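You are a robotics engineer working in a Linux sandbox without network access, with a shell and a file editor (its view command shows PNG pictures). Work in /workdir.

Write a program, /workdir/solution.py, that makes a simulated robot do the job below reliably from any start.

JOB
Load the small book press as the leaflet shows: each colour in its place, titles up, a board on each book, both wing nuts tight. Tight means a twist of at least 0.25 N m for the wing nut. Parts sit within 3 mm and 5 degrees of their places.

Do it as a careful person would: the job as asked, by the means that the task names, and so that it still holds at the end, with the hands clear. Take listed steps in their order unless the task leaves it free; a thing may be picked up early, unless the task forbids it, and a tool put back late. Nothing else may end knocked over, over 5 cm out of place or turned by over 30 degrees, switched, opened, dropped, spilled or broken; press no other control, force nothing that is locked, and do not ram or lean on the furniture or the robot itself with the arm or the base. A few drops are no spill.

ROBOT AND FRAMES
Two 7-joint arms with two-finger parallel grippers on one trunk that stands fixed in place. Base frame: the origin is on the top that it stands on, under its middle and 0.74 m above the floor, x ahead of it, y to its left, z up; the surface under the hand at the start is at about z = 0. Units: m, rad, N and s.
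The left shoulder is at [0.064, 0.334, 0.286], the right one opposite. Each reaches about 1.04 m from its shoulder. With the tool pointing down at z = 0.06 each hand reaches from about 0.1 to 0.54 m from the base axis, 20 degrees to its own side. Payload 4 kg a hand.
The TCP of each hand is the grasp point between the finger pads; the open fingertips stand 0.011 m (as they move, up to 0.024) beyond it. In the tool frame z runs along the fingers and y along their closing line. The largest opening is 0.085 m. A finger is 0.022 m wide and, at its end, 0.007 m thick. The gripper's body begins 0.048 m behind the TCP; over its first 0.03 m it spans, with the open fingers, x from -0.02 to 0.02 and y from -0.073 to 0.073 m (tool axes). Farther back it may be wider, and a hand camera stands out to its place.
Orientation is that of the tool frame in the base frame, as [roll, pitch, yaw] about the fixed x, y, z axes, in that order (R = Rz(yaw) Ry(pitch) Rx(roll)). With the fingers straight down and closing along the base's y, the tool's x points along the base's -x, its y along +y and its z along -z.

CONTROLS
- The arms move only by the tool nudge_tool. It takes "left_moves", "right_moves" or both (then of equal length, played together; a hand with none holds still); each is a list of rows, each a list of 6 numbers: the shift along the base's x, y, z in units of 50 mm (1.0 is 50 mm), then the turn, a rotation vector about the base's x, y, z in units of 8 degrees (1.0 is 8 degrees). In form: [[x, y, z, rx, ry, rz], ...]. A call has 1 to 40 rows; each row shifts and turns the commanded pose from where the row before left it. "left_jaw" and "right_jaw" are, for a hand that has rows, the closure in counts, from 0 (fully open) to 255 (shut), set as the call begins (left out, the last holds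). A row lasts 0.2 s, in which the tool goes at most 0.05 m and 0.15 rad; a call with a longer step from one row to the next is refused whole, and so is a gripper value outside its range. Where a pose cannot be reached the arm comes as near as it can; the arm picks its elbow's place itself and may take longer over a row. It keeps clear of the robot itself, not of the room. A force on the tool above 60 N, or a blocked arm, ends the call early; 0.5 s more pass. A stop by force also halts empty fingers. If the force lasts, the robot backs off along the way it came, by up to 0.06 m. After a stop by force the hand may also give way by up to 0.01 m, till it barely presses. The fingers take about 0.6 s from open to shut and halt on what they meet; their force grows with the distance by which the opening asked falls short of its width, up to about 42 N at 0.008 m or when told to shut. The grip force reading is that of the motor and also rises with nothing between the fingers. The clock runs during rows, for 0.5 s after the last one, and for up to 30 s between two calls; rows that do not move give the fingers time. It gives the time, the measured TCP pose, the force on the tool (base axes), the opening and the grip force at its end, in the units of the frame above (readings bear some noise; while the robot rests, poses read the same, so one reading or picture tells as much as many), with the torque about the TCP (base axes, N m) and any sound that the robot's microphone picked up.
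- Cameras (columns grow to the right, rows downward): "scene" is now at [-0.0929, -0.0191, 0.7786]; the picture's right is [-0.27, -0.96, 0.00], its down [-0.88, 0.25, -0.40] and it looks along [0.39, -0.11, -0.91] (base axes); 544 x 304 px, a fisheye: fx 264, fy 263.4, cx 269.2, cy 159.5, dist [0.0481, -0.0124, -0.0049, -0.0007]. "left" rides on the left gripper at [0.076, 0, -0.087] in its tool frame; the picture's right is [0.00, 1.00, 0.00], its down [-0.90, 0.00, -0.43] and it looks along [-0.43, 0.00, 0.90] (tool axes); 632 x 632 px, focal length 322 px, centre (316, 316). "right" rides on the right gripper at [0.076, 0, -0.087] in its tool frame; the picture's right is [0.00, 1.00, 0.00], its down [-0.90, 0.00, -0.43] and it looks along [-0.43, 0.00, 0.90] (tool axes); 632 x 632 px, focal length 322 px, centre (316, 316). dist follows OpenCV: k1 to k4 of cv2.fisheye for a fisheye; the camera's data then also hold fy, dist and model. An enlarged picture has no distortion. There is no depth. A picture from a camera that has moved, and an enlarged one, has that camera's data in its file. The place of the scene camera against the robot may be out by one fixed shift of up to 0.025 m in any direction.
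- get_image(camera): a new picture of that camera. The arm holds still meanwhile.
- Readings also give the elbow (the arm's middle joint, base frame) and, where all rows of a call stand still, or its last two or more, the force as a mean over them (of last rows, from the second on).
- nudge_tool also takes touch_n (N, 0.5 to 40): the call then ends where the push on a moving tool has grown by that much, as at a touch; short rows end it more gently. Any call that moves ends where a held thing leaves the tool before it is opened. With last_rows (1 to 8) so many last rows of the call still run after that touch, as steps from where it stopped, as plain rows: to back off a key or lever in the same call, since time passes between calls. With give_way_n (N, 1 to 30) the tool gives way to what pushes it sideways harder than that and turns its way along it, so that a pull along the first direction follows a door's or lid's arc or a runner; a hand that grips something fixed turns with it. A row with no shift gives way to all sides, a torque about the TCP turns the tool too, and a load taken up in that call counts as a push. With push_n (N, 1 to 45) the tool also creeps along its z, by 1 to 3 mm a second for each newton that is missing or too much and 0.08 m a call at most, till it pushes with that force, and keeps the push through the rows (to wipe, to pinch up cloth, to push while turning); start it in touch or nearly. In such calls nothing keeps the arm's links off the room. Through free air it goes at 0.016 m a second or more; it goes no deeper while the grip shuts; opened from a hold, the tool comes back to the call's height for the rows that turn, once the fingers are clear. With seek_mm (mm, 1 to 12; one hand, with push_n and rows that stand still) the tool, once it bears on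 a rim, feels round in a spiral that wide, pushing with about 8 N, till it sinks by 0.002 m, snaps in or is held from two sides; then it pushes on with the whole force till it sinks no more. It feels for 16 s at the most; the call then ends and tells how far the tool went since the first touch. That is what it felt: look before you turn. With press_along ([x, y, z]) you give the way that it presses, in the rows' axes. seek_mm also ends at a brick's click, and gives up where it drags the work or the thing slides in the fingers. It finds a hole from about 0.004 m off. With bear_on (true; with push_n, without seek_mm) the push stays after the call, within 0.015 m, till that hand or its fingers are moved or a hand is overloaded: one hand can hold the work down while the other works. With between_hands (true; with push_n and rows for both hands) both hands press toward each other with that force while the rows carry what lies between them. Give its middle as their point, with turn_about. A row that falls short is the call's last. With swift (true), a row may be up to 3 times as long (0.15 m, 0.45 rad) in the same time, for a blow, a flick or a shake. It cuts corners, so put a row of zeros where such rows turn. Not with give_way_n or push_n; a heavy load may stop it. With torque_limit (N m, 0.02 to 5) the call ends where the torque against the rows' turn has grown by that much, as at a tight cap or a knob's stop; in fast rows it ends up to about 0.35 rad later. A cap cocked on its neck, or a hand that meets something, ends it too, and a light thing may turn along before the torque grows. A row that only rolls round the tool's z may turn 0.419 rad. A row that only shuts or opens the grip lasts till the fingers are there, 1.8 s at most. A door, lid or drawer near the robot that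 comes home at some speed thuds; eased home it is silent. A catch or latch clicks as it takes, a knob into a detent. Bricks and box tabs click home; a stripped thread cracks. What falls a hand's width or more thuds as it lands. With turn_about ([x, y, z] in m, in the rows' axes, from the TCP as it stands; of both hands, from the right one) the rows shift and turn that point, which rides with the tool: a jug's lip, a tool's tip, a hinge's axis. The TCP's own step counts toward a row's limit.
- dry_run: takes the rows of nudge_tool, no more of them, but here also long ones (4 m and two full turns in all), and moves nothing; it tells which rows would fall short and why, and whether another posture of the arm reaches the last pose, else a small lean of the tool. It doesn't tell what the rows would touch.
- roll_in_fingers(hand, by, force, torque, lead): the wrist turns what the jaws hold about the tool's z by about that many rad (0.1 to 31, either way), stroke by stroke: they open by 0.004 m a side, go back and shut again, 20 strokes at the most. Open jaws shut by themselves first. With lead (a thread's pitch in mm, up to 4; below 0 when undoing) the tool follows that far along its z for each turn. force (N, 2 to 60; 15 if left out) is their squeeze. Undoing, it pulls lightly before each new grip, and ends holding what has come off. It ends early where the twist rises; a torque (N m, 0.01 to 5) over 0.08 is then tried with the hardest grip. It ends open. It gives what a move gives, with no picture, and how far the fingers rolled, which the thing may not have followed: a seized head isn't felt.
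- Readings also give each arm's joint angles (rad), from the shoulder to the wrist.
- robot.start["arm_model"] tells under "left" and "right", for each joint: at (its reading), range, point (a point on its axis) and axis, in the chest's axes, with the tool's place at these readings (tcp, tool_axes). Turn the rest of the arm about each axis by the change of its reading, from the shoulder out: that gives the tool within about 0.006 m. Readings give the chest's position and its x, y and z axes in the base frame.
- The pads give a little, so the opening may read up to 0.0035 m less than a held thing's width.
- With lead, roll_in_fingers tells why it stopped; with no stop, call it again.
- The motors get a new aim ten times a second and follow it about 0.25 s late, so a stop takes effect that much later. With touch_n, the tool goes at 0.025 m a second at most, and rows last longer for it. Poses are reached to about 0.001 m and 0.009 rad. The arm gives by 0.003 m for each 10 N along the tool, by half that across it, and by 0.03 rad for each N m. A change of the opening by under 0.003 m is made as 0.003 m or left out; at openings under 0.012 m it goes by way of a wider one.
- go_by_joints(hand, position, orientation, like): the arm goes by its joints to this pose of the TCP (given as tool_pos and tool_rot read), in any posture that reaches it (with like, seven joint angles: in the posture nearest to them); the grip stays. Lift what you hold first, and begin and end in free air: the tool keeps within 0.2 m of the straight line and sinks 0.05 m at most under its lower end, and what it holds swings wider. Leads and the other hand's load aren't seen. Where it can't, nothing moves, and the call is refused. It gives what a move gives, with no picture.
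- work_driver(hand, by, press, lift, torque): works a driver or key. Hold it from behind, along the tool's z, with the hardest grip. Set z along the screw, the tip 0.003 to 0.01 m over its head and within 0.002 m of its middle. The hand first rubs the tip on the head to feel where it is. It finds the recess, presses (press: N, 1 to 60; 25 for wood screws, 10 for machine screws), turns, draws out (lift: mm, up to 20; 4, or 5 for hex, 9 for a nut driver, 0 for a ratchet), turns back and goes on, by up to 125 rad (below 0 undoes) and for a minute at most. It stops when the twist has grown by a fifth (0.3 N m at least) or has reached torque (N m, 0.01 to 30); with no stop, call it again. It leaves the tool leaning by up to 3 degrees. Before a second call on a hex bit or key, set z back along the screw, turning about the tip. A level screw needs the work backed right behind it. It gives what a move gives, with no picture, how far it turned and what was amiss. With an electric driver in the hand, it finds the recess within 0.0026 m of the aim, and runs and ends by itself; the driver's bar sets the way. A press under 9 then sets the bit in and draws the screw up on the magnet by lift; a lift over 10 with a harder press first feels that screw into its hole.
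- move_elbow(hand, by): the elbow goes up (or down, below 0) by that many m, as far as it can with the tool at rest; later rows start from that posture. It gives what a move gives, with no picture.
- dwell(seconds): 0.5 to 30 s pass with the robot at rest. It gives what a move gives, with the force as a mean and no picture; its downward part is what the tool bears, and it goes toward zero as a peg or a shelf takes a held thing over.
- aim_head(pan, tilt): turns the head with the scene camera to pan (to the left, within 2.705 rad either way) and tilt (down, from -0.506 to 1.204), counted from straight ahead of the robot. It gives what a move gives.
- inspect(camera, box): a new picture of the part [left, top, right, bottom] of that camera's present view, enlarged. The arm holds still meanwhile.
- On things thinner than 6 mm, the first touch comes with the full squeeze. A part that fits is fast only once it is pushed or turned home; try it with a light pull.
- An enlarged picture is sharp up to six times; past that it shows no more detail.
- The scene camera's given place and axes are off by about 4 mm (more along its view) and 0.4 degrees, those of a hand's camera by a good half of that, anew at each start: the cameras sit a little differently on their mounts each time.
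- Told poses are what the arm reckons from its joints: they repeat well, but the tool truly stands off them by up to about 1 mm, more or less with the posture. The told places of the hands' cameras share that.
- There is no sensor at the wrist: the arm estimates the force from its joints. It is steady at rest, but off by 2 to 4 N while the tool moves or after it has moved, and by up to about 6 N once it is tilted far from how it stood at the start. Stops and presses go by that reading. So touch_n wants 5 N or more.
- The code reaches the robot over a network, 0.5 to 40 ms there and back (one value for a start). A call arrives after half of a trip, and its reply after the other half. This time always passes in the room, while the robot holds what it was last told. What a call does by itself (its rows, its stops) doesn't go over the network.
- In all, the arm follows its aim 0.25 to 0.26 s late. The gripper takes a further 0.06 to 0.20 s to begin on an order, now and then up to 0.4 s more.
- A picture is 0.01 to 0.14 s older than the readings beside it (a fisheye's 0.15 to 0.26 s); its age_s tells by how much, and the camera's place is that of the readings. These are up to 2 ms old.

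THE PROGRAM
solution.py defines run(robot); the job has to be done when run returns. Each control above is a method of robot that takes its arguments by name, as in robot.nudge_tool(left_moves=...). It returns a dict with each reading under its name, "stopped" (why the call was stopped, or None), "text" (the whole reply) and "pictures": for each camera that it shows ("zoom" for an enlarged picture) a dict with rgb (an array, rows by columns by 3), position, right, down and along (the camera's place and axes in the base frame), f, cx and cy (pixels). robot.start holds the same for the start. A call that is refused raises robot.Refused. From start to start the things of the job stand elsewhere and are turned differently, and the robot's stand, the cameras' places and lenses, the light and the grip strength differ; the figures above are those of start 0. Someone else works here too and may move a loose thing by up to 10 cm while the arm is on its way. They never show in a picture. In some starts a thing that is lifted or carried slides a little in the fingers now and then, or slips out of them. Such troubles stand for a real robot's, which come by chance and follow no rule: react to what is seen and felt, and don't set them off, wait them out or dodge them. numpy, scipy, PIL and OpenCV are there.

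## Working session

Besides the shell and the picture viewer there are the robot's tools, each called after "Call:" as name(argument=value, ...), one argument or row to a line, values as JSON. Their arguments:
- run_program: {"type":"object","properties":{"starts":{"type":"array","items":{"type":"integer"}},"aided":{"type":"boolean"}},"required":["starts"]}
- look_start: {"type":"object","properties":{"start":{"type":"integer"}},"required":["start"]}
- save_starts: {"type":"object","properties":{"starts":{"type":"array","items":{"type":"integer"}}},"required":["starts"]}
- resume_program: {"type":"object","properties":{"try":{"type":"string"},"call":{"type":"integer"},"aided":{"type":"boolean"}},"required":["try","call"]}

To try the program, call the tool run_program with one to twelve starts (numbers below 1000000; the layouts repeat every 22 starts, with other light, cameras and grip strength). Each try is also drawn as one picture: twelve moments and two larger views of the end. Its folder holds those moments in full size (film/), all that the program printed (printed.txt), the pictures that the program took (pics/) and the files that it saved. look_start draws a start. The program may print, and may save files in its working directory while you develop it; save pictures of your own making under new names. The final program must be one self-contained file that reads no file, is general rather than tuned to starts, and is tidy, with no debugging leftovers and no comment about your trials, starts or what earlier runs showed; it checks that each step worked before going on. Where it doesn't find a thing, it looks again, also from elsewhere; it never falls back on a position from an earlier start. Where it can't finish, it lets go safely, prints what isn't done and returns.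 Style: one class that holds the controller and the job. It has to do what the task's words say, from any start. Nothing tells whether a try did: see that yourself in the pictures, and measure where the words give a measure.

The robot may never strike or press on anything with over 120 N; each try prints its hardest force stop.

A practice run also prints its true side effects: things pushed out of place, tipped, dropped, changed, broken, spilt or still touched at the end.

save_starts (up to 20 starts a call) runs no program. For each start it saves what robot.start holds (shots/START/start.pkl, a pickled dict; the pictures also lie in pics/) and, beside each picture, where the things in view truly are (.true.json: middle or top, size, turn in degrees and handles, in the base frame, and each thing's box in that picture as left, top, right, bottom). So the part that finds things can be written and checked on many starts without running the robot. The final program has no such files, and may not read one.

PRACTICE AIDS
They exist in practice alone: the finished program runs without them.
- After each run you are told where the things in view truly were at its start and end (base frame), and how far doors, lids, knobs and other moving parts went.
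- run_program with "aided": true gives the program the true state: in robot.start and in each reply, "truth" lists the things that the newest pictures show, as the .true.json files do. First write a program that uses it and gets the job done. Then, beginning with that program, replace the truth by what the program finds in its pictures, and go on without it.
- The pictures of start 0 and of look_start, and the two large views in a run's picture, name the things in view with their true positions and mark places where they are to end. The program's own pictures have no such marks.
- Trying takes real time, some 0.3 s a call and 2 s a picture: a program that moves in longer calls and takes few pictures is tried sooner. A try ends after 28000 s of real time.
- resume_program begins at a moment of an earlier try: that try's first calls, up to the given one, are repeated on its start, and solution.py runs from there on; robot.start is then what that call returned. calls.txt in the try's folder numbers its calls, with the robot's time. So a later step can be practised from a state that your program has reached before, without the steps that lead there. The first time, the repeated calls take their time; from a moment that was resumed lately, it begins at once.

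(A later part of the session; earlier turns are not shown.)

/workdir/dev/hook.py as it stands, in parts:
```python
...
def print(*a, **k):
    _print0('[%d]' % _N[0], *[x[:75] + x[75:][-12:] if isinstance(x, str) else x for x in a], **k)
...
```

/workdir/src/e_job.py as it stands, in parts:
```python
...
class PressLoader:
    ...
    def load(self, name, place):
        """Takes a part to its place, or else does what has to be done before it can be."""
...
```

Call:
run_program(
  starts=[5,11,12,13],
  aided=false,
)

```text
start 5: the program ran to its end; ended at 1266 s after 800 calls; force stops 0; side effects: none; picture: runs/024_start5/film.png
truly, at the start (base frame, m): small book press middle [0.357, -0.136, 0.066], turned 176.0 degrees; miniature book middle [0.37, 0.12, 0.011], turned -88.0 degrees; pressing board middle [0.269, -0.375, 0.009], turned -92.0 degrees; miniature book middle [0.272, 0.202, 0.011], turned -93.0 degrees; pressing board middle [0.268, -0.457, 0.009], turned -89.0 degrees; miniature book middle [0.272, 0.038, 0.011], turned -89.0 degrees; pressing board middle [0.268, -0.539, 0.009], turned -87.0 degrees; miniature book middle [0.37, 0.038, 0.011], turned -88.0 degrees; pressing board middle [0.367, -0.375, 0.009], turned -92.0 degrees; miniature book middle [0.272, 0.12, 0.011], turned -93.0 degrees; pressing board middle [0.366, -0.457, 0.009], turned -89.0 degrees; miniature book middle [0.37, 0.202, 0.011], turned -89.0 degrees; pressing board middle [0.366, -0.539, 0.009], turned -87.0 degrees; press beam middle [0.449, -0.458, 0.013], turned -90.0 degrees; steel collar middle [0.45, 0.145, 0.009], turned -90.0 degrees; steel collar middle [0.45, 0.095, 0.009], turned -90.0 degrees
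truly, at the end (base frame, m): small book press middle [0.357, -0.135, 0.066], turned 176.0 degrees; miniature book middle [0.399, -0.138, 0.029], turned 176.0 degrees; pressing board middle [0.317, -0.132, 0.063], turned -5.0 degrees; miniature book middle [0.315, -0.131, 0.029], turned 176.0 degrees; pressing board middle [0.316, -0.132, 0.04], turned -4.0 degrees; miniature book middle [0.399, -0.138, 0.052], turned 176.0 degrees; pressing board middle [0.316, -0.132, 0.086], turned -5.0 degrees; miniature book middle [0.315, -0.132, 0.052], turned 175.0 degrees; pressing board middle [0.4, -0.138, 0.063], turned -4.0 degrees; miniature book middle [0.4, -0.138, 0.075], turned 175.0 degrees; pressing board middle [0.4, -0.139, 0.04], turned -4.0 degrees; miniature book middle [0.315, -0.131, 0.075], turned 175.0 degrees; pressing board middle [0.4, -0.137, 0.086], turned -4.0 degrees; press beam middle [0.357, -0.134, 0.099], turned -4.0 degrees; steel collar middle [0.46, -0.143, 0.113], turned -125.0 degrees; steel collar middle [0.256, -0.129, 0.113], turned -124.0 degrees
[42] survey 3s 17 least merit 0.68
[800] The press is loaded and both wing nuts are tight.
gre 1.2,-0.5/0.3/1.00 | col -0.6,1.6/0.0/0.94 | g3.2@90 | g2.8@85 | g-0.1@67 | T0.10 | g-0.1@172 | T0.58 | g-0.8@145 | T0.44 | g-0.9@106 | T0.98 | g-0.4@77 | T0.90 | g-0.4@105 | T1.11 least confirms [(0.82, 'boa', 86), (0.82, 'boa', 105), (0.82, 'boa', 164), (0.82, 'boa', 185)]
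calls 800 cpu 23

start 11: the program ran to its end; ended at 1099 s after 879 calls; force stops 0; side effects: none; picture: runs/024_start11/film.png
truly, at the start (base frame, m): small book press middle [0.339, -0.132, 0.066], turned 28.0 degrees; miniature book middle [0.349, 0.156, 0.011], turned -87.0 degrees; pressing board middle [0.253, -0.31, 0.009], turned -95.0 degrees; miniature book middle [0.25, 0.237, 0.011], turned -92.0 degrees; pressing board middle [0.249, -0.392, 0.009], turned -92.0 degrees; miniature book middle [0.252, 0.073, 0.011], turned -88.0 degrees; pressing board middle [0.245, -0.474, 0.009], turned -90.0 degrees; miniature book middle [0.35, 0.074, 0.011], turned -87.0 degrees; pressing board middle [0.351, -0.315, 0.009], turned -95.0 degrees; miniature book middle [0.251, 0.155, 0.011], turned -92.0 degrees; pressing board middle [0.347, -0.397, 0.009], turned -92.0 degrees; miniature book middle [0.348, 0.238, 0.011], turned -88.0 degrees; pressing board middle [0.343, -0.479, 0.009], turned -90.0 degrees; press beam middle [0.43, -0.401, 0.013], turned -93.0 degrees; steel collar middle [0.429, 0.182, 0.009], turned -89.0 degrees; steel collar middle [0.429, 0.132, 0.009], turned -89.0 degrees
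truly, at the end (base frame, m): small book press middle [0.339, -0.132, 0.066], turned 28.0 degrees; miniature book middle [0.301, -0.151, 0.029], turned 28.0 degrees; pressing board middle [0.253, -0.31, 0.009], turned -95.0 degrees; miniature book middle [0.375, -0.113, 0.029], turned 27.0 degrees; pressing board middle [0.302, -0.151, 0.063], turned 28.0 degrees; miniature book middle [0.302, -0.152, 0.052], turned 28.0 degrees; pressing board middle [0.315, -0.474, 0.009], turned -90.0 degrees; miniature book middle [0.376, -0.113, 0.052], turned 28.0 degrees; pressing board middle [0.375, -0.112, 0.063], turned 28.0 degrees; miniature book middle [0.301, -0.151, 0.075], turned 28.0 degrees; pressing board middle [0.375, -0.112, 0.041], turned 28.0 degrees; miniature book middle [0.345, 0.237, 0.011], turned -88.0 degrees; pressing board middle [0.302, -0.151, 0.04], turned 28.0 degrees; press beam middle [0.43, -0.401, 0.013], turned -93.0 degrees; steel collar middle [0.429, 0.182, 0.009], turned -89.0 degrees; steel collar middle [0.429, 0.132, 0.009], turned -89.0 degrees
[41] survey 3s 17 least merit 0.80
[107] Setback: the board is not where it was seen.
[119] hunt board [ 0.268 -0.473] 7s [([0.315, -0.474, 0.003], 1, 0.9)]
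[183] hunt green [ 0.297 -0.147] 13s [([0.302, -0.152, 0.044], 0, 0.96)]
[272] Setback: the left hand did not get to its aim (out of reach).
[288] hunt purple [0.25  0.154] 7s [([0.249, 0.154, 0.004], 0, 0.8)]
[289] Setback: the left hand did not get to its aim (out of reach).
[362] rearrange black True
[402] rearrange black True
[442] rearrange black True
[482] rearrange black True
[522] rearrange black True
[562] rearrange black True
[602] rearrange black True
[642] rearrange black True
[682] rearrange black True
[722] rearrange black True
[762] rearrange black True
[802] rearrange black True
[842] rearrange black True
[875] Setback: the black has shifted.
[878] Setback: the left hand did not get to its aim (out of reach).
[879] Not done: load the black, load the board, load the board, load the beam, loe wing nuts.
gre -0.8,-1.9/0.6/0.91 | gre -1.3,5.6/0.4/0.58 | yel -0.5,-1.4/0.0/0.95 | boa -1.2,0.7/0.5/0.99 least confirms [(0.3, 'boa', 107), (0.63, 'bla', 835), (0.7, 'bla', 795), (0.72, 'bla', 875)]
calls 879 cpu 72

start 12: the program ran to its end; ended at 1310 s after 836 calls; force stops 0; side effects: none; picture: runs/024_start12/film.png
truly, at the start (base frame, m): small book press middle [0.322, -0.137, 0.066], turned -144.0 degrees; miniature book middle [0.352, 0.161, 0.011], turned -89.0 degrees; pressing board middle [0.272, -0.328, 0.009], turned -92.0 degrees; miniature book middle [0.256, 0.245, 0.011], turned -94.0 degrees; pressing board middle [0.272, -0.41, 0.009], turned -89.0 degrees; miniature book middle [0.253, 0.081, 0.011], turned -90.0 degrees; pressing board middle [0.272, -0.492, 0.009], turned -87.0 degrees; miniature book middle [0.351, 0.079, 0.011], turned -89.0 degrees; pressing board middle [0.37, -0.328, 0.009],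 turned -92.0 degrees; miniature book middle [0.254, 0.163, 0.011], turned -94.0 degrees; pressing board middle [0.37, -0.41, 0.009], turned -89.0 degrees; miniature book middle [0.354, 0.243, 0.011], turned -90.0 degrees; pressing board middle [0.37, -0.492, 0.009], turned -87.0 degrees; press beam middle [0.453, -0.41, 0.013], turned -90.0 degrees; steel collar middle [0.433, 0.184, 0.009], turned -91.0 degrees; steel collar middle [0.432, 0.134, 0.009], turned -91.0 degrees
truly, at the end (base frame, m): small book press middle [0.321, -0.137, 0.066], turned -144.0 degrees; miniature book middle [0.355, -0.112, 0.029], turned -144.0 degrees; pressing board middle [0.287, -0.162, 0.063], turned 36.0 degrees; miniature book middle [0.286, -0.162, 0.029], turned -144.0 degrees; pressing board middle [0.287, -0.161, 0.04], turned 36.0 degrees; miniature book middle [0.356, -0.113, 0.052], turned -144.0 degrees; pressing board middle [0.288, -0.161, 0.086], turned 36.0 degrees; miniature book middle [0.288, -0.161, 0.052], turned -144.0 degrees; pressing board middle [0.355, -0.112, 0.063], turned 36.0 degrees; miniature book middle [0.356, -0.111, 0.075], turned -145.0 degrees; pressing board middle [0.355, -0.112, 0.04], turned 36.0 degrees; miniature book middle [0.288, -0.161, 0.075], turned -145.0 degrees; pressing board middle [0.356, -0.111, 0.086], turned 36.0 degrees; press beam middle [0.322, -0.136, 0.099], turned 36.0 degrees; steel collar middle [0.404, -0.076, 0.113], turned -116.0 degrees; steel collar middle [0.238, -0.196, 0.113], turned -146.0 degrees
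[41] survey 3s 17 least merit 0.80
[365] Setback: the nut is not where it was seen.
[377] hunt nut [0.434 0.245] 7s [([0.372, 0.225, 0.003], 1, 0.86)]
[836] The press is loaded and both wing nuts are tight.
g3.3@127 | g2.8@142 | g-0.0@95 | T0.05 | g-0.0@43 | T0.65 | g-0.4@10 | T0.45 | g-0.3@158 | T0.98 | g-0.5@122 | T0.65 | g-0.2@157 | T0.80 least confirms [(0.0, 'nut', 365), (0.77, 'boa', 107), (0.81, 'nut', 450), (0.82, 'boa', 104)]
calls 836 cpu 30

start 13: the program ran to its end; ended at 1276 s after 784 calls; force stops 0; side effects: none; picture: runs/024_start13/film.png
truly, at the start (base frame, m): small book press middle [0.375, -0.134, 0.066], turned -86.0 degrees; miniature book middle [0.356, 0.157, 0.011], turned -86.0 degrees; pressing board middle [0.26, -0.333, 0.009], turned -96.0 degrees; miniature book middle [0.255, 0.235, 0.011], turned -91.0 degrees; pressing board middle [0.255, -0.415, 0.009], turned -93.0 degrees; miniature book middle [0.261, 0.071, 0.011], turned -87.0 degrees; pressing board middle [0.249, -0.497, 0.009], turned -91.0 degrees; miniature book middle [0.359, 0.075, 0.011], turned -86.0 degrees; pressing board middle [0.358, -0.34, 0.009], turned -96.0 degrees; miniature book middle [0.258, 0.153, 0.011], turned -91.0 degrees; pressing board middle [0.353, -0.421, 0.009], turned -93.0 degrees; miniature book middle [0.353, 0.239, 0.011], turned -87.0 degrees; pressing board middle [0.347, -0.503, 0.009], turned -91.0 degrees; press beam middle [0.435, -0.427, 0.013], turned -94.0 degrees; steel collar middle [0.435, 0.184, 0.009], turned -88.0 degrees; steel collar middle [0.437, 0.134, 0.009], turned -88.0 degrees
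truly, at the end (base frame, m): small book press middle [0.375, -0.134, 0.066], turned -86.0 degrees; miniature book middle [0.373, -0.093, 0.029], turned -86.0 degrees; pressing board middle [0.373, -0.091, 0.086], turned -86.0 degrees; miniature book middle [0.378, -0.177, 0.029], turned -87.0 degrees; pressing board middle [0.373, -0.092, 0.063], turned -86.0 degrees; miniature book middle [0.373, -0.092, 0.052], turned -86.0 degrees; pressing board middle [0.378, -0.175, 0.086], turned -87.0 degrees; miniature book middle [0.377, -0.176, 0.052], turned -87.0 degrees; pressing board middle [0.378, -0.176, 0.063], turned -86.0 degrees; miniature book middle [0.372, -0.091, 0.075], turned -86.0 degrees; pressing board middle [0.378, -0.176, 0.04], turned -87.0 degrees; miniature book middle [0.377, -0.176, 0.075], turned -86.0 degrees; pressing board middle [0.372, -0.091, 0.04], turned -86.0 degrees; press beam middle [0.375, -0.134, 0.1], turned 94.0 degrees; steel collar middle [0.369, -0.033, 0.113], turned -115.0 degrees; steel collar middle [0.381, -0.236, 0.113], turned -114.0 degrees
[41] survey 3s 17 least merit 0.72
[109] Setback: the board is not where it was seen.
[121] hunt board [ 0.273 -0.497] 7s [([0.276, -0.512, 0.004], 0, 0.98)]
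[784] The press is loaded and both wing nuts are tight.
boa 0.7,-0.6/0.1/0.65 | g3.4@106 | g2.7@92 | g-0.7@46 | T0.31 | g-0.5@30 | T0.21 | g-0.5@158 | T0.81 | g-0.2@142 | T0.51 | g-0.2@145 | T0.84 least confirms [(0.13, 'boa', 109), (0.81, 'nut', 397), (0.81, 'nut', 400), (0.81, 'nut', 463)]
calls 784 cpu 30
```

```bash
cd /workdir && python3 dev/rep.py 024_start11 l 255 365 | cut -c1-230
```

```text
255 r 22 d [  -0.    -0.1 -102.3] [-0.2 -0.1 -0.2] {'touch_n': 10} -> [363.7 -91.   86.7] [-179.7    8.4  117.9] w55.9 F [-0.8, 0.0, -1.5] T [0.04, -0.16, -0.18] 
256 inspect {'camera': 'right', 'box': [224, 311, 396, 483]} 
257 r 2 d [-0.3  0.3 -3.1] [ 0.1 -0.1 -0.1] {} -> [363.7 -91.1  83.9] [-179.7    8.5  117.9] w55.9 F [-0.6, 0.9, -1.7] T [-0.18, -0.17, -0.15] 
258 r 5 d [ 0.   0.  -3.8] [ 0.  0. -0.] {'touch_n': 7} -> [363.7 -91.   81.4] [-179.8    8.5  117.9] w55.9 F [-0.5, -0.9, 1.9] T [0.05, -0.05, -0.21] 
259 r 3 d [0. 0. 0.] [0. 0. 0.] {'right_jaw': 63} -> [363.6 -90.8  80.3] [-179.8    8.5  117.9] w64.7 F [-1.4, -0.7, -0.2] T [0.13, -0.21, -0.09] 
260 r 5 d [ 0.  0. 70.] [-0. -0. -0.] {} -> [363.7 -91.1 150.8] [-179.8    8.5  117.9] w64.7 F [-1.0, -0.7, -0.8] T [0.14, -0.09, -0.16] 
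261 inspect {'camera': 'right', 'box': [50, 74, 448, 472]} 
262 r 19 d [ -33.7 -369.9  119.2] [   8.5   -8.7 -117.4] {'right_jaw': 0} -> [ 331.4 -461.8  268.4] [-179.8    0.2   -0.2] w84.8 F [-0.8, -0.5, -1.4] T [0.1, -0.12, -0.3] 
263 dry_run  
264 l 15 d [-80.1 -42.9 -79.7] [  0.   -0.3 -91.9] {'left_jaw': 9} -> [249.9 153.9 190.9] [179.8   0.2 -92. ] w84.8 F [0.9, -0.5, 0.1] T [0.22, 0.21, -0.08] 
265 l 2 d [ 0.3 -0.1  0. ] [-0.2 -0.1 -0.4] {} -> [249.9 154.  190.9] [-179.9   -0.5  -92.4] w84.8 F [0.6, -0.2, 0.5] T [0.01, -0.04, -0.2] 
266 l 21 d [  0.3  -0.2 -98.2] [0.5 0.2 0.1] {'touch_n': 10} -> [249.9 153.9  92.9] [180.    0.2 -92.5] w84.8 F [0.0, -1.7, -0.8] T [0.19, -0.09, -0.05] 
267 inspect {'camera': 'left', 'box': [209, 205, 413, 409]} 
268 l 2 d [-0.2  0.7 -0.3] [-0.  -0.1  0. ] {} -> [249.9 153.8  93. ] [180.    0.1 -92.4] w84.8 F [0.0, -1.6, -0.9] T [0.18, -0.08, -0.04] 
269 l 19 d [  0.2   0.7 -70.6] [-0.1  0.   0. ] {'touch_n': 7} -> [250.5 154.1  22.6] [180.    0.1 -92.4] w84.8 F [-0.2, -0.5, 0.8] T [0.08, -0.17, -0.04] 
270 inspect {'camera': 'left', 'box': [153, 222, 469, 538]} 
271 l 3 d [0. 0. 0.] [0. 0. 0.] {'left_jaw': 69} -> [250.4 154.2  22.7] [-179.9    0.1  -92.4] w72.0 F [-0.6, -0.4, 1.1] T [0.11, -0.19, -0.04] 
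272 l 23 d [  50.9 -306.   167.6] [  0.2   0.1 119.8] {} -> [268.1  50.  190.3] [179.9  -0.2 -51.7] w72.0 F [0.9, -0.4, -1.1] T [0.07, 0.25, -0.12] 
273 l 9 d [-17.7 104.2  -0.3] [  0.4  -0.1 -40.6] {} -> [251.2 155.9 189.7] [-179.9    0.   -92.3] w72.0 F [0.6, 0.5, -0.6] T [-0.16, -0.03, 0.0] 
274 l 2 d [-0.8 -1.7  0. ] [ 0.1 -0.  -0.1] {} -> [250.2 153.7 190.2] [-179.8    0.   -92.3] w72.0 F [0.9, 0.8, -0.3] T [-0.06, 0.02, -0.17] 
275 l 25 d [   0.2    0.5 -117.5] [ 0.1  0.1 -0.1] {'touch_n': 10} -> [249.9 153.7  72.6] [-179.8    0.   -92.3] w72.0 F [1.2, -1.1, -0.7] T [0.09, 0.05, -0.08] 
276 l 28 d [  0.   0. -53.] [ 0. -0. -0.] {'touch_n': 7} -> [249.9 153.7  22.7] [-179.9    0.1  -92.3] w72.0 F [-0.3, -0.7, 0.6] T [0.13, -0.13, 0.04] stopped in row 28 (left hand): the force on the tool changed by as much as was 
277 l 3 d [0. 0. 0.] [0. 0. 0.] {'left_jaw': 9} -> [249.9 153.7  22.6] [-179.9    0.1  -92.3] w81.9 F [-0.2, -0.6, -0.2] T [0.1, -0.14, 0.02] 
278 l 5 d [ 0.  0. 70.] [ 0.  0. -0.] {} -> [249.7 154.   92.4] [-179.9    0.   -92.3] w81.9 F [0.7, -1.7, -1.4] T [0.14, 0.05, -0.12] 
279 l 16 d [-19.   -5.8  97.6] [  0.1   0.1 -75.6] {'left_jaw': 0} -> [230.8 147.7 190.5] [-179.9    0.3 -168. ] w84.8 F [1.3, -1.1, 1.0] T [0.22, 0.1, -0.23] 
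280 inspect {'camera': 'left', 'box': [134, 22, 562, 450]} 
281 l 19 d [33.6 -7.8 -0.5] [ -0.4   0.1 124.3] {'left_jaw': 0} -> [265.5 139.7 190.8] [-179.9   -0.3  -43.6] w84.8 F [0.4, -0.8, -1.0] T [0.01, 0.06, -0.15] 
282 inspect {'camera': 'left', 'box': [71, 0, 555, 484]} 
283 l 19 d [-11.   33.5  -0.8] [ -0.3   0.3 124.2] {'left_jaw': 0} -> [254.2 173.5 190. ] [179.7   0.3  80.6] w84.8 F [0.6, -1.1, 0.8] T [-0.01, -0.13, -0.16] 
284 inspect {'camera': 'left', 'box': [68, 23, 502, 457]} 
285 l 11 d [ 14.4 -14.9   0. ] [  0.4  -0.  -63.5] {'left_jaw': 0} -> [268.  157.2 190.3] [-179.9   -0.1   16.9] w84.8 F [0.7, -0.2, 1.7] T [-0.07, 0.01, -0.04] 
286 inspect {'camera': 'left', 'box': [243, 214, 383, 354]} 
287 l 19 d [-22.7 -22.9  -0.3] [   0.1    0.2 -121.5] {'left_jaw': 0} -> [245.6 135.6 190.1] [ 180.    -0.1 -104.5] w84.8 F [0.1, -1.3, 0.6] T [0.31, -0.02, -0.15] 
288 inspect {'camera': 'left', 'box': [245, 217, 381, 353]} 
289 l 13 d [  72.2 -268.1   -0.1] [  0.1  -0.1 -77. ] {'left_jaw': 0} -> [268.6  50.1 190.4] [ 180.    -0.1 -128.8] w84.8 F [0.9, -0.7, -0.1] T [0.02, 0.14, -0.19] 
290 dry_run  
291 dry_run  
292 dry_run  
293 dry_run  
294 dry_run  
295 dry_run  
296 dry_run  
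297 dry_run  
298 dry_run  
299 dry_run  
300 dry_run  
301 dry_run  
302 l 20 d [ 61.4 147.5  79.6] [  0.    0.1 128.8] {'left_jaw': 0} -> [329.4 198.6 270.4] [-180.     0.     0.3] w84.8 F [0.1, -2.2, -0.3] T [0.38, -0.17, -0.19] 
303 dry_run  
304 dry_run  
305 r 25 d [-105.1  616.5  -78.4] [-0.7 -8.1 -2. ] {'right_jaw': 69} -> [225.1 153.9 189.4] [-179.7   -7.8   -2.6] w61.9 F [-0.6, -0.9, -0.8] T [0.11, -0.25, -0.05] 
306 r 2 d [1.2 0.8 0. ] [-0.6 -0.1  0.3] {} -> [226.3 155.1 189.3] [179.2  -8.2  -1.9] w61.9 F [-0.6, -0.9, -1.6] T [0.07, -0.17, -0.05] 
307 r 20 d [ -0.   -0.4 -90. ] [ 0.5  0.3 -0.2] {'touch_n': 10} -> [227.1 155.2  99.8] [179.2  -8.   -1.9] w61.9 F [-0.9, 0.3, -0.7] T [-0.14, -0.31, -0.14] 
308 inspect {'camera': 'right', 'box': [220, 196, 398, 374]} 
309 r 2 d [ 1.3  0.9 -0.9] [ 0.3 -0.1 -0.1] {} -> [228.5 155.4  99. ] [179.8  -7.7  -2. ] w61.9 F [-0.3, -0.2, -1.0] T [-0.11, -0.39, -0.02] 
310 r 19 d [ -1.    0.2 -70.7] [ 0.2 -0.3 -0.3] {'touch_n': 7} -> [226.3 155.8  28.9] [-180.    -8.3   -2.5] w61.9 F [-1.0, -0.3, -0.5] T [0.04, -0.12, 0.1] 
311 inspect {'camera': 'right', 'box': [177, 185, 437, 445]} 
312 r 3 d [0. 0. 0.] [0. 0. 0.] {'right_jaw': 129} -> [226.3 155.9  29.1] [-180.    -8.4   -2.6] w52.0 F [-1.2, -0.8, -0.4] T [0.06, -0.15, 0.07] 
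313 r 23 d [  85.2 -327.2  161.7] [  0.5  -0.1 119.5] {} -> [ 311.7 -171.1  190.1] [-180.    -8.5  116.9] w52.0 F [-0.6, 0.0, -1.3] T [0.04, -0.03, -0.1] 
314 get_image {'camera': 'right'} 
315 r 2 d [ 0.6 -1.1  0. ] [0.1 0.1 0.9] {} -> [ 312.2 -172.2  190. ] [-180.    -8.5  117.4] w52.0 F [0.5, 0.0, -1.3] T [0.03, 0.05, -0.09] 
316 r 20 d [  0.1   0.  -91.3] [0.1 0.1 0.4] {'touch_n': 10} -> [ 312.3 -172.    99.1] [179.9  -9.1 117.9] w52.0 F [-0.4, -1.4, -0.8] T [0.16, -0.09, 0.04] 
317 inspect {'camera': 'right', 'box': [206, 215, 414, 423]} 
318 r 2 d [-0.1 -0.1 -2.9] [-0.  -0.1  0. ] {} -> [ 312.7 -172.    96.5] [179.9  -9.1 117.9] w52.0 F [-0.9, -0.7, -1.0] T [0.11, -0.14, 0.04] 
319 r 7 d [ 0.   0.  -5.2] [-0. -0.  0.] {'touch_n': 7} -> [ 312.3 -171.8   92.4] [179.9  -9.  117.9] w52.0 F [0.4, -1.8, 4.4] T [0.2, 0.06, 0.14] 
320 r 3 d [0. 0. 0.] [0. 0. 0.] {'right_jaw': 75} -> [ 312.3 -171.8   92.7] [179.9  -9.1 117.9] w60.8 F [0.3, -1.7, 0.2] T [0.23, 0.03, 0.1] 
321 r 5 d [ 0.  0. 70.] [-0. -0. -0.] {} -> [ 312.2 -172.5  160.4] [179.9  -9.  117.9] w60.8 F [-0.1, -0.4, 0.3] T [0.15, 0.03, -0.22] 
322 inspect {'camera': 'right', 'box': [191, 88, 553, 450]} 
323 r 18 d [  17.8 -288.5  109.6] [  -9.1    9.1 -117.4] {'right_jaw': 0} -> [ 330.9 -460.4  270.4] [-179.9    0.     0.1] w84.8 F [-0.9, -0.3, -2.2] T [0.05, -0.17, -0.08] 
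324 dry_run  
325 dry_run  
326 dry_run  
327 dry_run  
328 dry_run  
329 dry_run  
330 dry_run  
331 dry_run  
332 dry_run  
333 dry_run  
334 dry_run  
335 dry_run  
336 dry_run  
337 dry_run  
338 dry_run  
339 dry_run  
340 dry_run  
341 dry_run  
342 dry_run  
343 dry_run  
344 dry_run  
345 dry_run  
346 dry_run  
347 dry_run  
348 dry_run  
349 l 7 d [ 17.8  38.4 -80.4] [-0.4  0.2  1.4] {'left_jaw': 69} -> [346.8 236.9 189.4] [179.9   0.2   1.7] w61.9 F [-0.9, -0.4, -0.3] T [0.0, -0.21, -0.03] 
350 l 2 d [0.4 0.1 0. ] [-0.2 -0.1  0. ] {} -> [348.  237.5 190.1] [179.9   0.2   1.7] w61.9 F [-0.4, 0.3, -0.2] T [-0.18, -0.1, -0.13] 
351 l 20 d [ -0.8  -0.5 -92.3] [-0.2 -0.1  0. ] {'touch_n': 10} -> [347.7 237.   96.8] [179.2   0.    1.6] w61.9 F [1.0, -0.7, -0.3] T [-0.03, -0.13, 0.08] 
352 inspect {'camera': 'left', 'box': [222, 215, 398, 391]} 
353 l 2 d [-0.4  0.3 -0.6] [ 0.3 -0.1  0. ] {} -> [347.5 236.8  96.7] [179.7  -0.2   1.6] w61.9 F [0.9, -1.3, 0.0] T [0.17, -0.12, -0.06] 
354 l 19 d [ -0.7   0.5 -69.6] [0.3 0.2 0.1] {'touch_n': 7} -> [346.9 237.6  25.8] [179.7  -0.2   1.6] w61.9 F [1.1, -0.6, 0.2] T [0.07, 0.13, 0.07] 
355 inspect {'camera': 'left', 'box': [183, 242, 437, 496]} 
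356 l 3 d [0. 0. 0.] [0. 0. 0.] {'left_jaw': 129} -> [346.7 237.3  26.2] [179.9   0.2   1.7] w52.0 F [1.1, -0.5, 0.6] T [0.01, 0.09, 0.03] 
357 l 9 d [  0.2  -0.4 162.9] [-0.1  0.2  0. ] {} -> [347.3 237.  188.5] [179.8   0.1   1.6] w52.0 F [-0.3, -1.2, -1.0] T [0.04, 0.0, -0.24] 
358 l 2 d [-0.3 -0.1  0. ] [0.1 0.1 0.2] {} -> [347.3 237.  188.6] [179.8   0.1   1.6] w52.0 F [-0.2, -1.4, -1.1] T [0.1, -0.01, -0.23] 
359 l 24 d [  -0.3   -0.1 -112.1] [0.1 0.1 0.2] {'touch_n': 10} -> [346.8 236.7  75.6] [179.9   0.2   2.1] w52.0 F [1.2, 0.4, -0.3] T [0.05, 0.12, -0.05] 
360 l 28 d [ -0.  -0. -53.] [-0. -0.  0.] {'touch_n': 7} -> [347.2 236.9  26.2] [179.9   0.2   2.1] w52.0 F [-0.6, -1.0, 0.7] T [0.05, -0.14, 0.01] stopped in row 27 (left hand): the force on the tool changed by as much as was ask
361 l 3 d [0. 0. 0.] [0. 0. 0.] {'left_jaw': 69} -> [347.2 236.9  26.1] [179.9   0.2   2.1] w61.9 F [-0.2, -0.9, -0.3] T [0.08, -0.21, 0.0] 
362 l 5 d [ 0.  0. 70.] [-0.  0.  0.] {} -> [346.4 237.1  95.7] [179.9   0.2   2.1] w61.9 F [0.7, -0.4, 0.1] T [0.15, 0.01, -0.13] 
363 dry_run  
364 dry_run  
365 dry_run  
```

View /workdir/runs/024_start11/film.png

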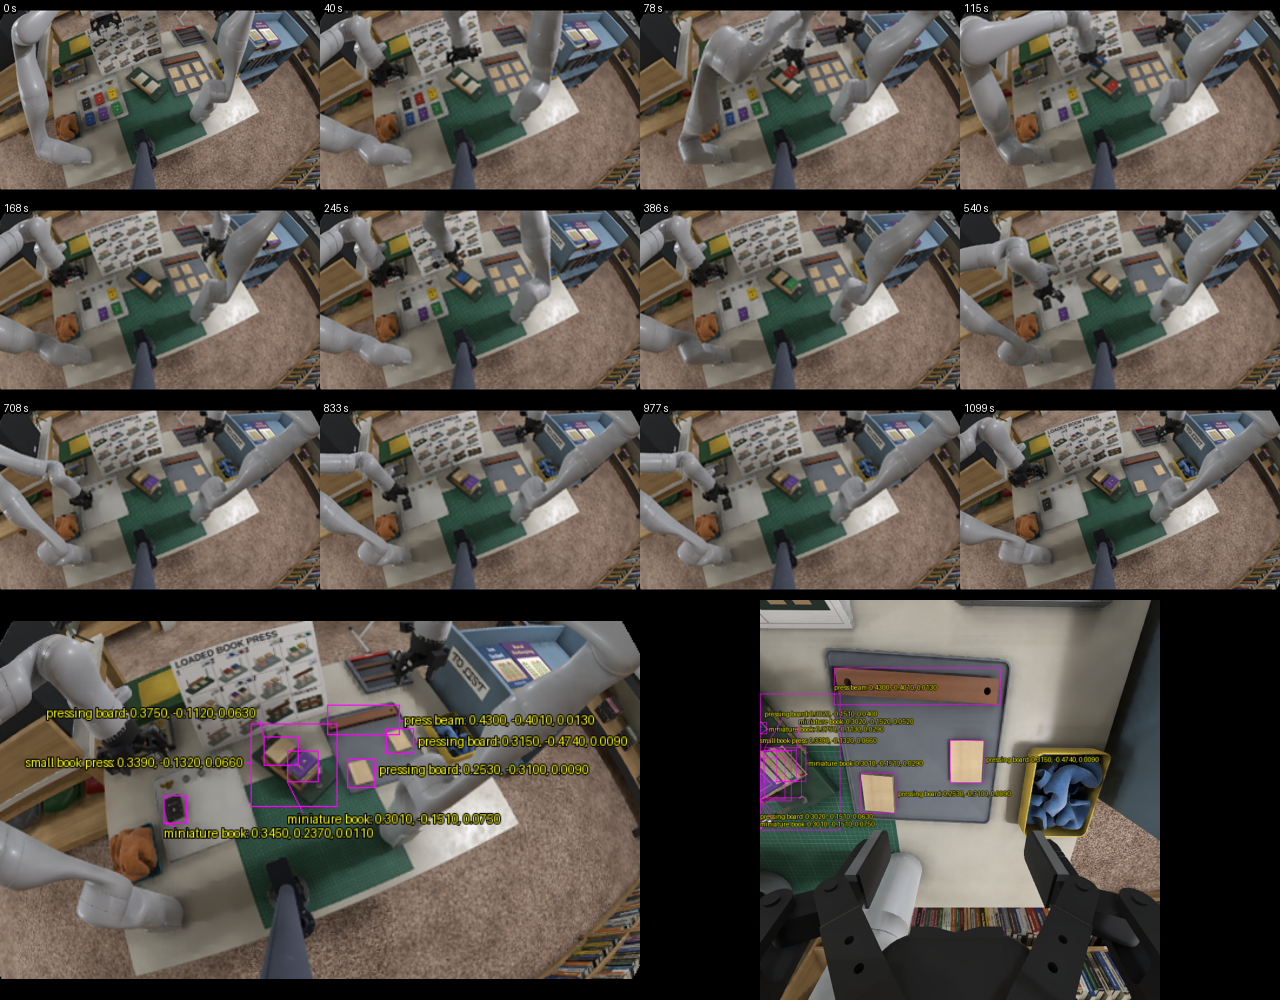

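```bash
cd /workdir && cat > dev/j.py <<'E'
import sys,pickle,glob,numpy as np
np.set_printoptions(suppress=True,precision=2,linewidth=200)
run=glob.glob('/workdir/runs/'+sys.argv[1]+'*')[0]
D=pickle.load(open(run+'/log.pkl','rb'))
h=sys.argv[2]; a,b=int(sys.argv[3]),int(sys.argv[4])
last=None
for n,name,k,r in D['log']:
    if not a<=n<=b or not isinstance(r,dict): continue
    if name=='dry_run':
        if len(sys.argv)>5: print(n,r['text'][:600])
        continue
    if h+'_moves' not in k and k.get('hand')!=h: continue
    j=np.array(r[h+'_joint angles'])
    if last is None or np.abs(j-last).max()>0.15: print(n,name[:5],j,'elbow',np.array(r[h+'_elbow']),'tcp',np.array(r[h+'_tool_pos']),'yaw %.0f'%np.degrees(r[h+'_tool_rot'][2])); last=j
E
python3 dev/j.py 024_start11 left 0 365; python3 - <<'E'
import pickle
D=pickle.load(open('/workdir/runs/024_start11/log.pkl','rb'))
for n,name,k,r in D['log']:
    if n in (263,272,289,290,303,324,878): print(n,r['text'][:900],'\n')
m=D['start']['arm_model']['left']
print(m)
E
```

```text
2 nudge [ 0.88  0.2   0.1   1.63 -0.02  1.32 -0.78] elbow [0.12 0.27 0.7 ] tcp [0.33 0.05 0.31] yaw 0
5 nudge [ 0.77  0.68 -0.53  1.37  0.35  1.19  1.84] elbow [0.25 0.15 0.62] tcp [ 0.32 -0.13  0.19] yaw 179
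7 nudge [ 0.96  0.67 -0.16  1.28  0.11  1.19  0.63] elbow [0.21 0.12 0.61] tcp [ 0.33 -0.15  0.19] yaw -101
9 nudge [ 1.1   0.67  0.17  1.29 -0.12  1.19 -0.61] elbow [0.18 0.1  0.62] tcp [ 0.35 -0.14  0.19] yaw -18
11 nudge [ 1.31  0.65  0.54  1.41 -0.34  1.18 -1.83] elbow [0.13 0.08 0.62] tcp [ 0.35 -0.11  0.19] yaw 63
13 nudge [ 0.91  0.02  0.47  1.96 -0.01  1.16 -0.43] elbow [0.07 0.32 0.71] tcp [0.33 0.2  0.27] yaw 0
43 nudge [0.91 0.12 0.26 2.18 0.08 0.75 2.39] elbow [0.1  0.29 0.7 ] tcp [0.33 0.15 0.19] yaw -177
45 nudge [0.84 0.34 0.22 2.33 0.04 0.38 2.42] elbow [0.16 0.23 0.68] tcp [0.33 0.15 0.1 ] yaw -178
48 nudge [ 0.81  0.56  0.18  2.39 -0.    0.09  2.44] elbow [0.22 0.17 0.64] tcp [0.33 0.15 0.03] yaw -178
51 nudge [ 1.35  0.84  0.58  1.04 -0.41  1.51  0.25] elbow [0.14 0.02 0.56] tcp [ 0.31 -0.17  0.19] yaw -63
54 nudge [ 1.35  0.99  0.53  1.21 -0.46  1.2   0.29] elbow [ 0.14 -0.01  0.51] tcp [ 0.31 -0.17  0.05] yaw -63
62 nudge [ 0.39  0.09  0.04  2.21 -0.06  0.98  2.87] elbow [0.1  0.32 0.7 ] tcp [0.27 0.23 0.19] yaw 178
64 nudge [ 0.33  0.32 -0.04  2.35 -0.05  0.61  2.86] elbow [0.19 0.29 0.69] tcp [0.27 0.23 0.1 ] yaw 177
67 nudge [ 0.24  0.56 -0.16  2.41  0.13  0.31  2.67] elbow [0.28 0.28 0.64] tcp [0.27 0.24 0.03] yaw 178
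70 nudge [ 0.95  0.51  0.04  1.58 -0.06  0.91  0.2 ] elbow [0.18 0.17 0.65] tcp [ 0.36 -0.09  0.19] yaw -62
73 nudge [ 0.94  0.72  0.02  1.73 -0.09  0.56  0.24] elbow [0.23 0.11 0.6 ] tcp [ 0.36 -0.09  0.05] yaw -63
78 nudge [ 0.94  0.62  0.02  1.67 -0.07  0.72  0.22] elbow [0.21 0.14 0.63] tcp [ 0.36 -0.09  0.12] yaw -63
80 nudge [ 0.79  0.02  0.34  1.97 -0.    1.15 -0.45] elbow [0.07 0.33 0.71] tcp [0.33 0.2  0.27] yaw 0
149 nudge [ 1.08  0.12 -0.03  2.17  0.18  0.8   1.87] elbow [0.09 0.29 0.7 ] tcp [0.23 0.07 0.19] yaw -178
151 nudge [ 1.11  0.34 -0.01  2.31  0.29  0.44  1.74] elbow [0.13 0.21 0.68] tcp [0.23 0.07 0.1 ] yaw -179
154 nudge [1.2  0.56 0.12 2.38 0.39 0.16 1.62] elbow [0.15 0.12 0.64] tcp [0.23 0.07 0.03] yaw -178
157 nudge [ 1.25  0.81  0.33  1.04 -0.23  1.47  0.13] elbow [0.16 0.04 0.57] tcp [ 0.31 -0.17  0.19] yaw -63
160 nudge [ 1.25  0.94  0.32  1.16 -0.27  1.23  0.16] elbow [0.17 0.01 0.53] tcp [ 0.31 -0.17  0.08] yaw -62
167 nudge [ 0.95  0.63 -0.19  1.36  0.13  1.16  2.01] elbow [0.21 0.13 0.63] tcp [ 0.32 -0.13  0.19] yaw 178
169 nudge [ 1.21  0.69  0.34  1.27 -0.23  1.22  0.17] elbow [0.16 0.08 0.61] tcp [ 0.35 -0.15  0.19] yaw -59
171 nudge [ 1.48  0.73  0.89  1.41 -0.58  1.27 -1.64] elbow [0.09 0.05 0.59] tcp [ 0.35 -0.11  0.19] yaw 63
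173 nudge [ 1.28  0.02  0.85  1.97 -0.02  1.16 -0.41] elbow [0.07 0.32 0.71] tcp [0.33 0.2  0.27] yaw -0
205 nudge [1.17 0.24 0.38 2.02 0.01 0.81 2.29] elbow [0.11 0.24 0.69] tcp [0.33 0.07 0.19] yaw -177
207 nudge [ 1.11  0.43  0.34  2.16 -0.08  0.48  2.36] elbow [0.14 0.17 0.67] tcp [0.33 0.07 0.1 ] yaw -178
210 nudge [ 1.06  0.61  0.27  2.21 -0.15  0.26  2.39] elbow [0.18 0.12 0.63] tcp [0.33 0.07 0.03] yaw -177
213 nudge [ 1.27  0.89  0.76  1.01 -0.52  1.56  0.44] elbow [0.17 0.02 0.55] tcp [ 0.39 -0.13  0.19] yaw -62
216 nudge [ 1.29  1.01  0.73  1.18 -0.59  1.31  0.5 ] elbow [ 0.17 -0.01  0.51] tcp [ 0.39 -0.13  0.08] yaw -62
223 nudge [ 1.94  0.08  1.61  1.98 -0.09  1.16 -0.29] elbow [0.06 0.29 0.7 ] tcp [0.33 0.2  0.27] yaw -0
264 nudge [ 2.53 -0.18  1.69  2.26  0.24  0.88  0.61] elbow [0.12 0.36 0.7 ] tcp [0.25 0.15 0.19] yaw -92
266 nudge [ 3.04 -0.5   2.11  2.42  0.81  0.61  0.04] elbow [0.26 0.34 0.66] tcp [0.25 0.15 0.09] yaw -92
269 nudge [ 3.06 -0.96  1.97  2.49  1.45  0.86 -0.62] elbow [0.4  0.34 0.53] tcp [0.25 0.15 0.02] yaw -92
272 nudge [ 3.06 -0.68  1.65  2.02  0.75  1.17 -0.83] elbow [0.32 0.34 0.62] tcp [0.27 0.05 0.19] yaw -52
273 nudge [ 2.72 -0.84  1.25  2.26  0.81  1.32 -0.26] elbow [0.35 0.45 0.57] tcp [0.25 0.16 0.19] yaw -92
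275 nudge [ 2.94 -0.97  1.66  2.45  1.22  1.07 -0.52] elbow [0.4  0.39 0.53] tcp [0.25 0.15 0.07] yaw -92
276 nudge [ 3.02 -1.09  1.83  2.49  1.46  1.04 -0.67] elbow [0.43 0.36 0.48] tcp [0.25 0.15 0.02] yaw -92
278 nudge [ 2.9  -0.93  1.59  2.43  1.13  1.1  -0.46] elbow [0.39 0.4  0.54] tcp [0.25 0.15 0.09] yaw -92
279 nudge [ 2.92 -1.06  1.07  2.29  0.88  1.57  0.73] elbow [0.42 0.4  0.5 ] tcp [0.23 0.15 0.19] yaw -168
281 nudge [ 2.66 -0.53  1.51  2.21  0.62  1.05 -0.74] elbow [0.25 0.42 0.65] tcp [0.27 0.14 0.19] yaw -44
283 nudge [ 2.42  0.02  1.82  2.29 -0.02  0.84 -1.99] elbow [0.06 0.31 0.71] tcp [0.25 0.17 0.19] yaw 81
285 nudge [ 2.55 -0.28  1.68  2.23  0.36  0.91 -1.4 ] elbow [0.16 0.38 0.69] tcp [0.27 0.16 0.19] yaw 17
287 nudge [ 2.81 -0.83  1.28  2.24  0.82  1.32 -0.09] elbow [0.35 0.42 0.57] tcp [0.25 0.14 0.19] yaw -105
289 nudge [ 3.06 -0.72  1.62  2.02  0.78  1.21  0.48] elbow [0.33 0.34 0.61] tcp [0.27 0.05 0.19] yaw -129
302 nudge [ 2.07 -0.11  1.56  1.99  0.12  1.16 -0.57] elbow [0.09 0.36 0.71] tcp [0.33 0.2  0.27] yaw 0
349 nudge [ 2.39 -0.31  1.91  2.15  0.37  0.92 -0.72] elbow [0.16 0.4  0.69] tcp [0.35 0.24 0.19] yaw 2
351 nudge [ 2.69 -0.5   2.24  2.3   0.68  0.62 -1.  ] elbow [0.25 0.4  0.66] tcp [0.35 0.24 0.1 ] yaw 2
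354 nudge [ 2.85 -0.7   2.41  2.36  1.15  0.49 -1.43] elbow [0.32 0.39 0.61] tcp [0.35 0.24 0.03] yaw 2
357 nudge [ 2.33 -0.41  1.76  2.15  0.5   0.97 -0.89] elbow [0.18 0.44 0.67] tcp [0.35 0.24 0.19] yaw 2
359 nudge [ 2.69 -0.61  2.19  2.31  0.89  0.65 -1.23] elbow [0.28 0.42 0.63] tcp [0.35 0.24 0.08] yaw 2
360 nudge [ 2.85 -0.7   2.41  2.35  1.12  0.5  -1.42] elbow [0.32 0.39 0.61] tcp [0.35 0.24 0.03] yaw 2
362 nudge [ 2.63 -0.57  2.1   2.29  0.8   0.7  -1.16] elbow [0.26 0.43 0.64] tcp [0.35 0.24 0.1 ] yaw 2
263 every row is in reach 

272 clock: 514.0
left_tool_pos: [0.2681, 0.05, 0.1903]
left_tool_rot: [3.14, -0.004, -0.903]
left_contact_force: [0.9, -0.4, -1.1]
left_wrist_torque: [0.07, 0.25, -0.12]
left_grip_width: 0.072
left_grip_force: 33.7
left_joint angles: [3.061, -0.681, 1.649, 2.025, 0.749, 1.171, -0.831]
left_elbow: [0.32, 0.3391, 0.6169]
left hand out of reach, approached as far as the arm can: row 13 (row 13: joint 1 at its end (1 is at the shoulder); short by 0.019 m and 0.122 rad)
right_tool_pos: [0.3314, -0.4619, 0.2684]
right_tool_rot: [-3.138, 0.003, -0.005]
right_contact_force: [-1.0, -0.5, -1.2]
right_wrist_torque: [0.1, -0.16, -0.28]
right_grip_width: 0.0848
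right_grip_force: 0.0
right_joint angles: [-0.887, 0.056, -0.447, 1.941, 0.024, 1.155, 0.424]
right_elbow: [0.068, -0.3501, 0.706]
left joints allow a turn about the tool's z of: [4.014, -2.269]
chest position: [0.0, -0.0001, 0.2857]
chest axes: [ 

289 clock: 559.8
left_tool_pos: [0.2686, 0.0501, 0.1904]
left_tool_rot: [3.142, -0.001, -2.248]
left_contact_force: [0.9, -0.7, -0.1]
left_wrist_torque: [0.02, 0.14, -0.19]
left_grip_width: 0.0848
left_grip_force: 0.0
left_joint angles: [3.063, -0.716, 1.618, 2.021, 0.777, 1.206, 0.482]
left_elbow: [0.331, 0.3391, 0.6081]
left hand out of reach, approached as far as the arm can: row 6 (row 6: joint 1 at its end (1 is at the shoulder); short by 0.023 m and 0.105 rad)
right_tool_pos: [0.3314, -0.4619, 0.2684]
right_tool_rot: [-3.138, 0.004, -0.006]
right_contact_force: [-0.9, -0.8, -1.1]
right_wrist_torque: [0.15, -0.13, -0.28]
right_grip_width: 0.0848
right_grip_force: 0.1
right_joint angles: [-0.885, 0.056, -0.447, 1.941, 0.024, 1.155, 0.424]
right_elbow: [0.068, -0.3501, 0.706]
left joints allow a turn about the tool's z of: [2.618, -3.665]
chest position: [0.0, -0.0001, 0.2857]
chest axes: 

290 left hand would fall short: row 6, 7, 8, 9 (row 6: joint 1 at its end (1 is at the shoulder); short by 0.101 m and 0.681 rad; another posture of the arm reaches the last pose) 

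303 right hand would fall short: row 4, 5, 6, 7 (row 4: the arm would meet the other arm; short by 0.029 m and 0.0 rad; another posture of the arm reaches the last pose) 

324 left hand would fall short: row 7, 8, 9, 10 (row 7: joint 1 at its end (1 is at the shoulder); short by 0.029 m and 0.175 rad; another posture of the arm reaches the last pose) 

878 clock: 1095.4
left_tool_pos: [0.3321, 0.0398, 0.1898]
left_tool_rot: [3.138, 0.007, -1.684]
left_contact_force: [-0.3, -1.2, -0.2]
left_wrist_torque: [0.2, -0.06, -0.01]
left_grip_width: 0.0848
left_grip_force: 0.0
left_joint angles: [3.065, -0.862, 1.614, 1.868, 0.888, 1.354, -0.01]
left_elbow: [0.3759, 0.3422, 0.5638]
left hand out of reach, approached as far as the arm can: row 17 (row 17: joint 1 at its end (1 is at the shoulder); short by 0.011 m and 0.087 rad)
right_tool_pos: [0.3308, -0.4603, 0.2704]
right_tool_rot: [3.141, 0.0, 0.004]
right_contact_force: [-0.9, -0.4, -1.9]
right_wrist_torque: [0.06, -0.17, 0.0]
right_grip_width: 0.0848
right_grip_force: 0.0
right_joint angles: [-1.609, 0.599, -1.756, 1.929, 0.6, 1.377, -0.311]
right_elbow: [0.0381, -0.561, 0.6372]
left joints allow a turn about the tool's z of: [3.142, -3.142]
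chest position: [0.0, -0.0001, 0.2857]
chest axes: [ 

{'at': [0.4763, 0.76742, -0.40439, 0.80948, 0.27681, 1.60466, 2.37696], 'range': [[-3.05433, 3.05433], [-2.19911, 2.19911], [-3.05433, 3.05433], [0.03491, 2.53073], [-3.05433, 3.05433], [-2.04204, 2.04204], [-3.05433, 3.05433]], 'point': [[0.06, 0.33, -0.1283], [0.0625, 0.3348, 0.0], [0.1952, 0.2735, 0.1515], [0.3207, 0.2021, 0.3046], [0.4666, 0.0534, 0.3136], [0.5428, -0.02, 0.3172], [0.5428, -0.0202, 0.1498]], 'axis': [[0.0, 0.0, -1.0], [0.4585, 0.8887, 0.0], [0.617, -0.3183, 0.7198], [0.6732, 0.6872, -0.2732], [0.7207, -0.6924, 0.0345], [0.6928, 0.7211, 0.0], [0.0005, -0.0004, -1.0]], 'slides': [False, False, False, False, False, False, False], 'tcp': [0.5429, -0.0203, 0.0077], 'tool_axes': [[-1.0, 0.0007, -0.0005], [0.0007, 1.0, -0.0004], [0.0005, -0.0004, -1.0]]}
```

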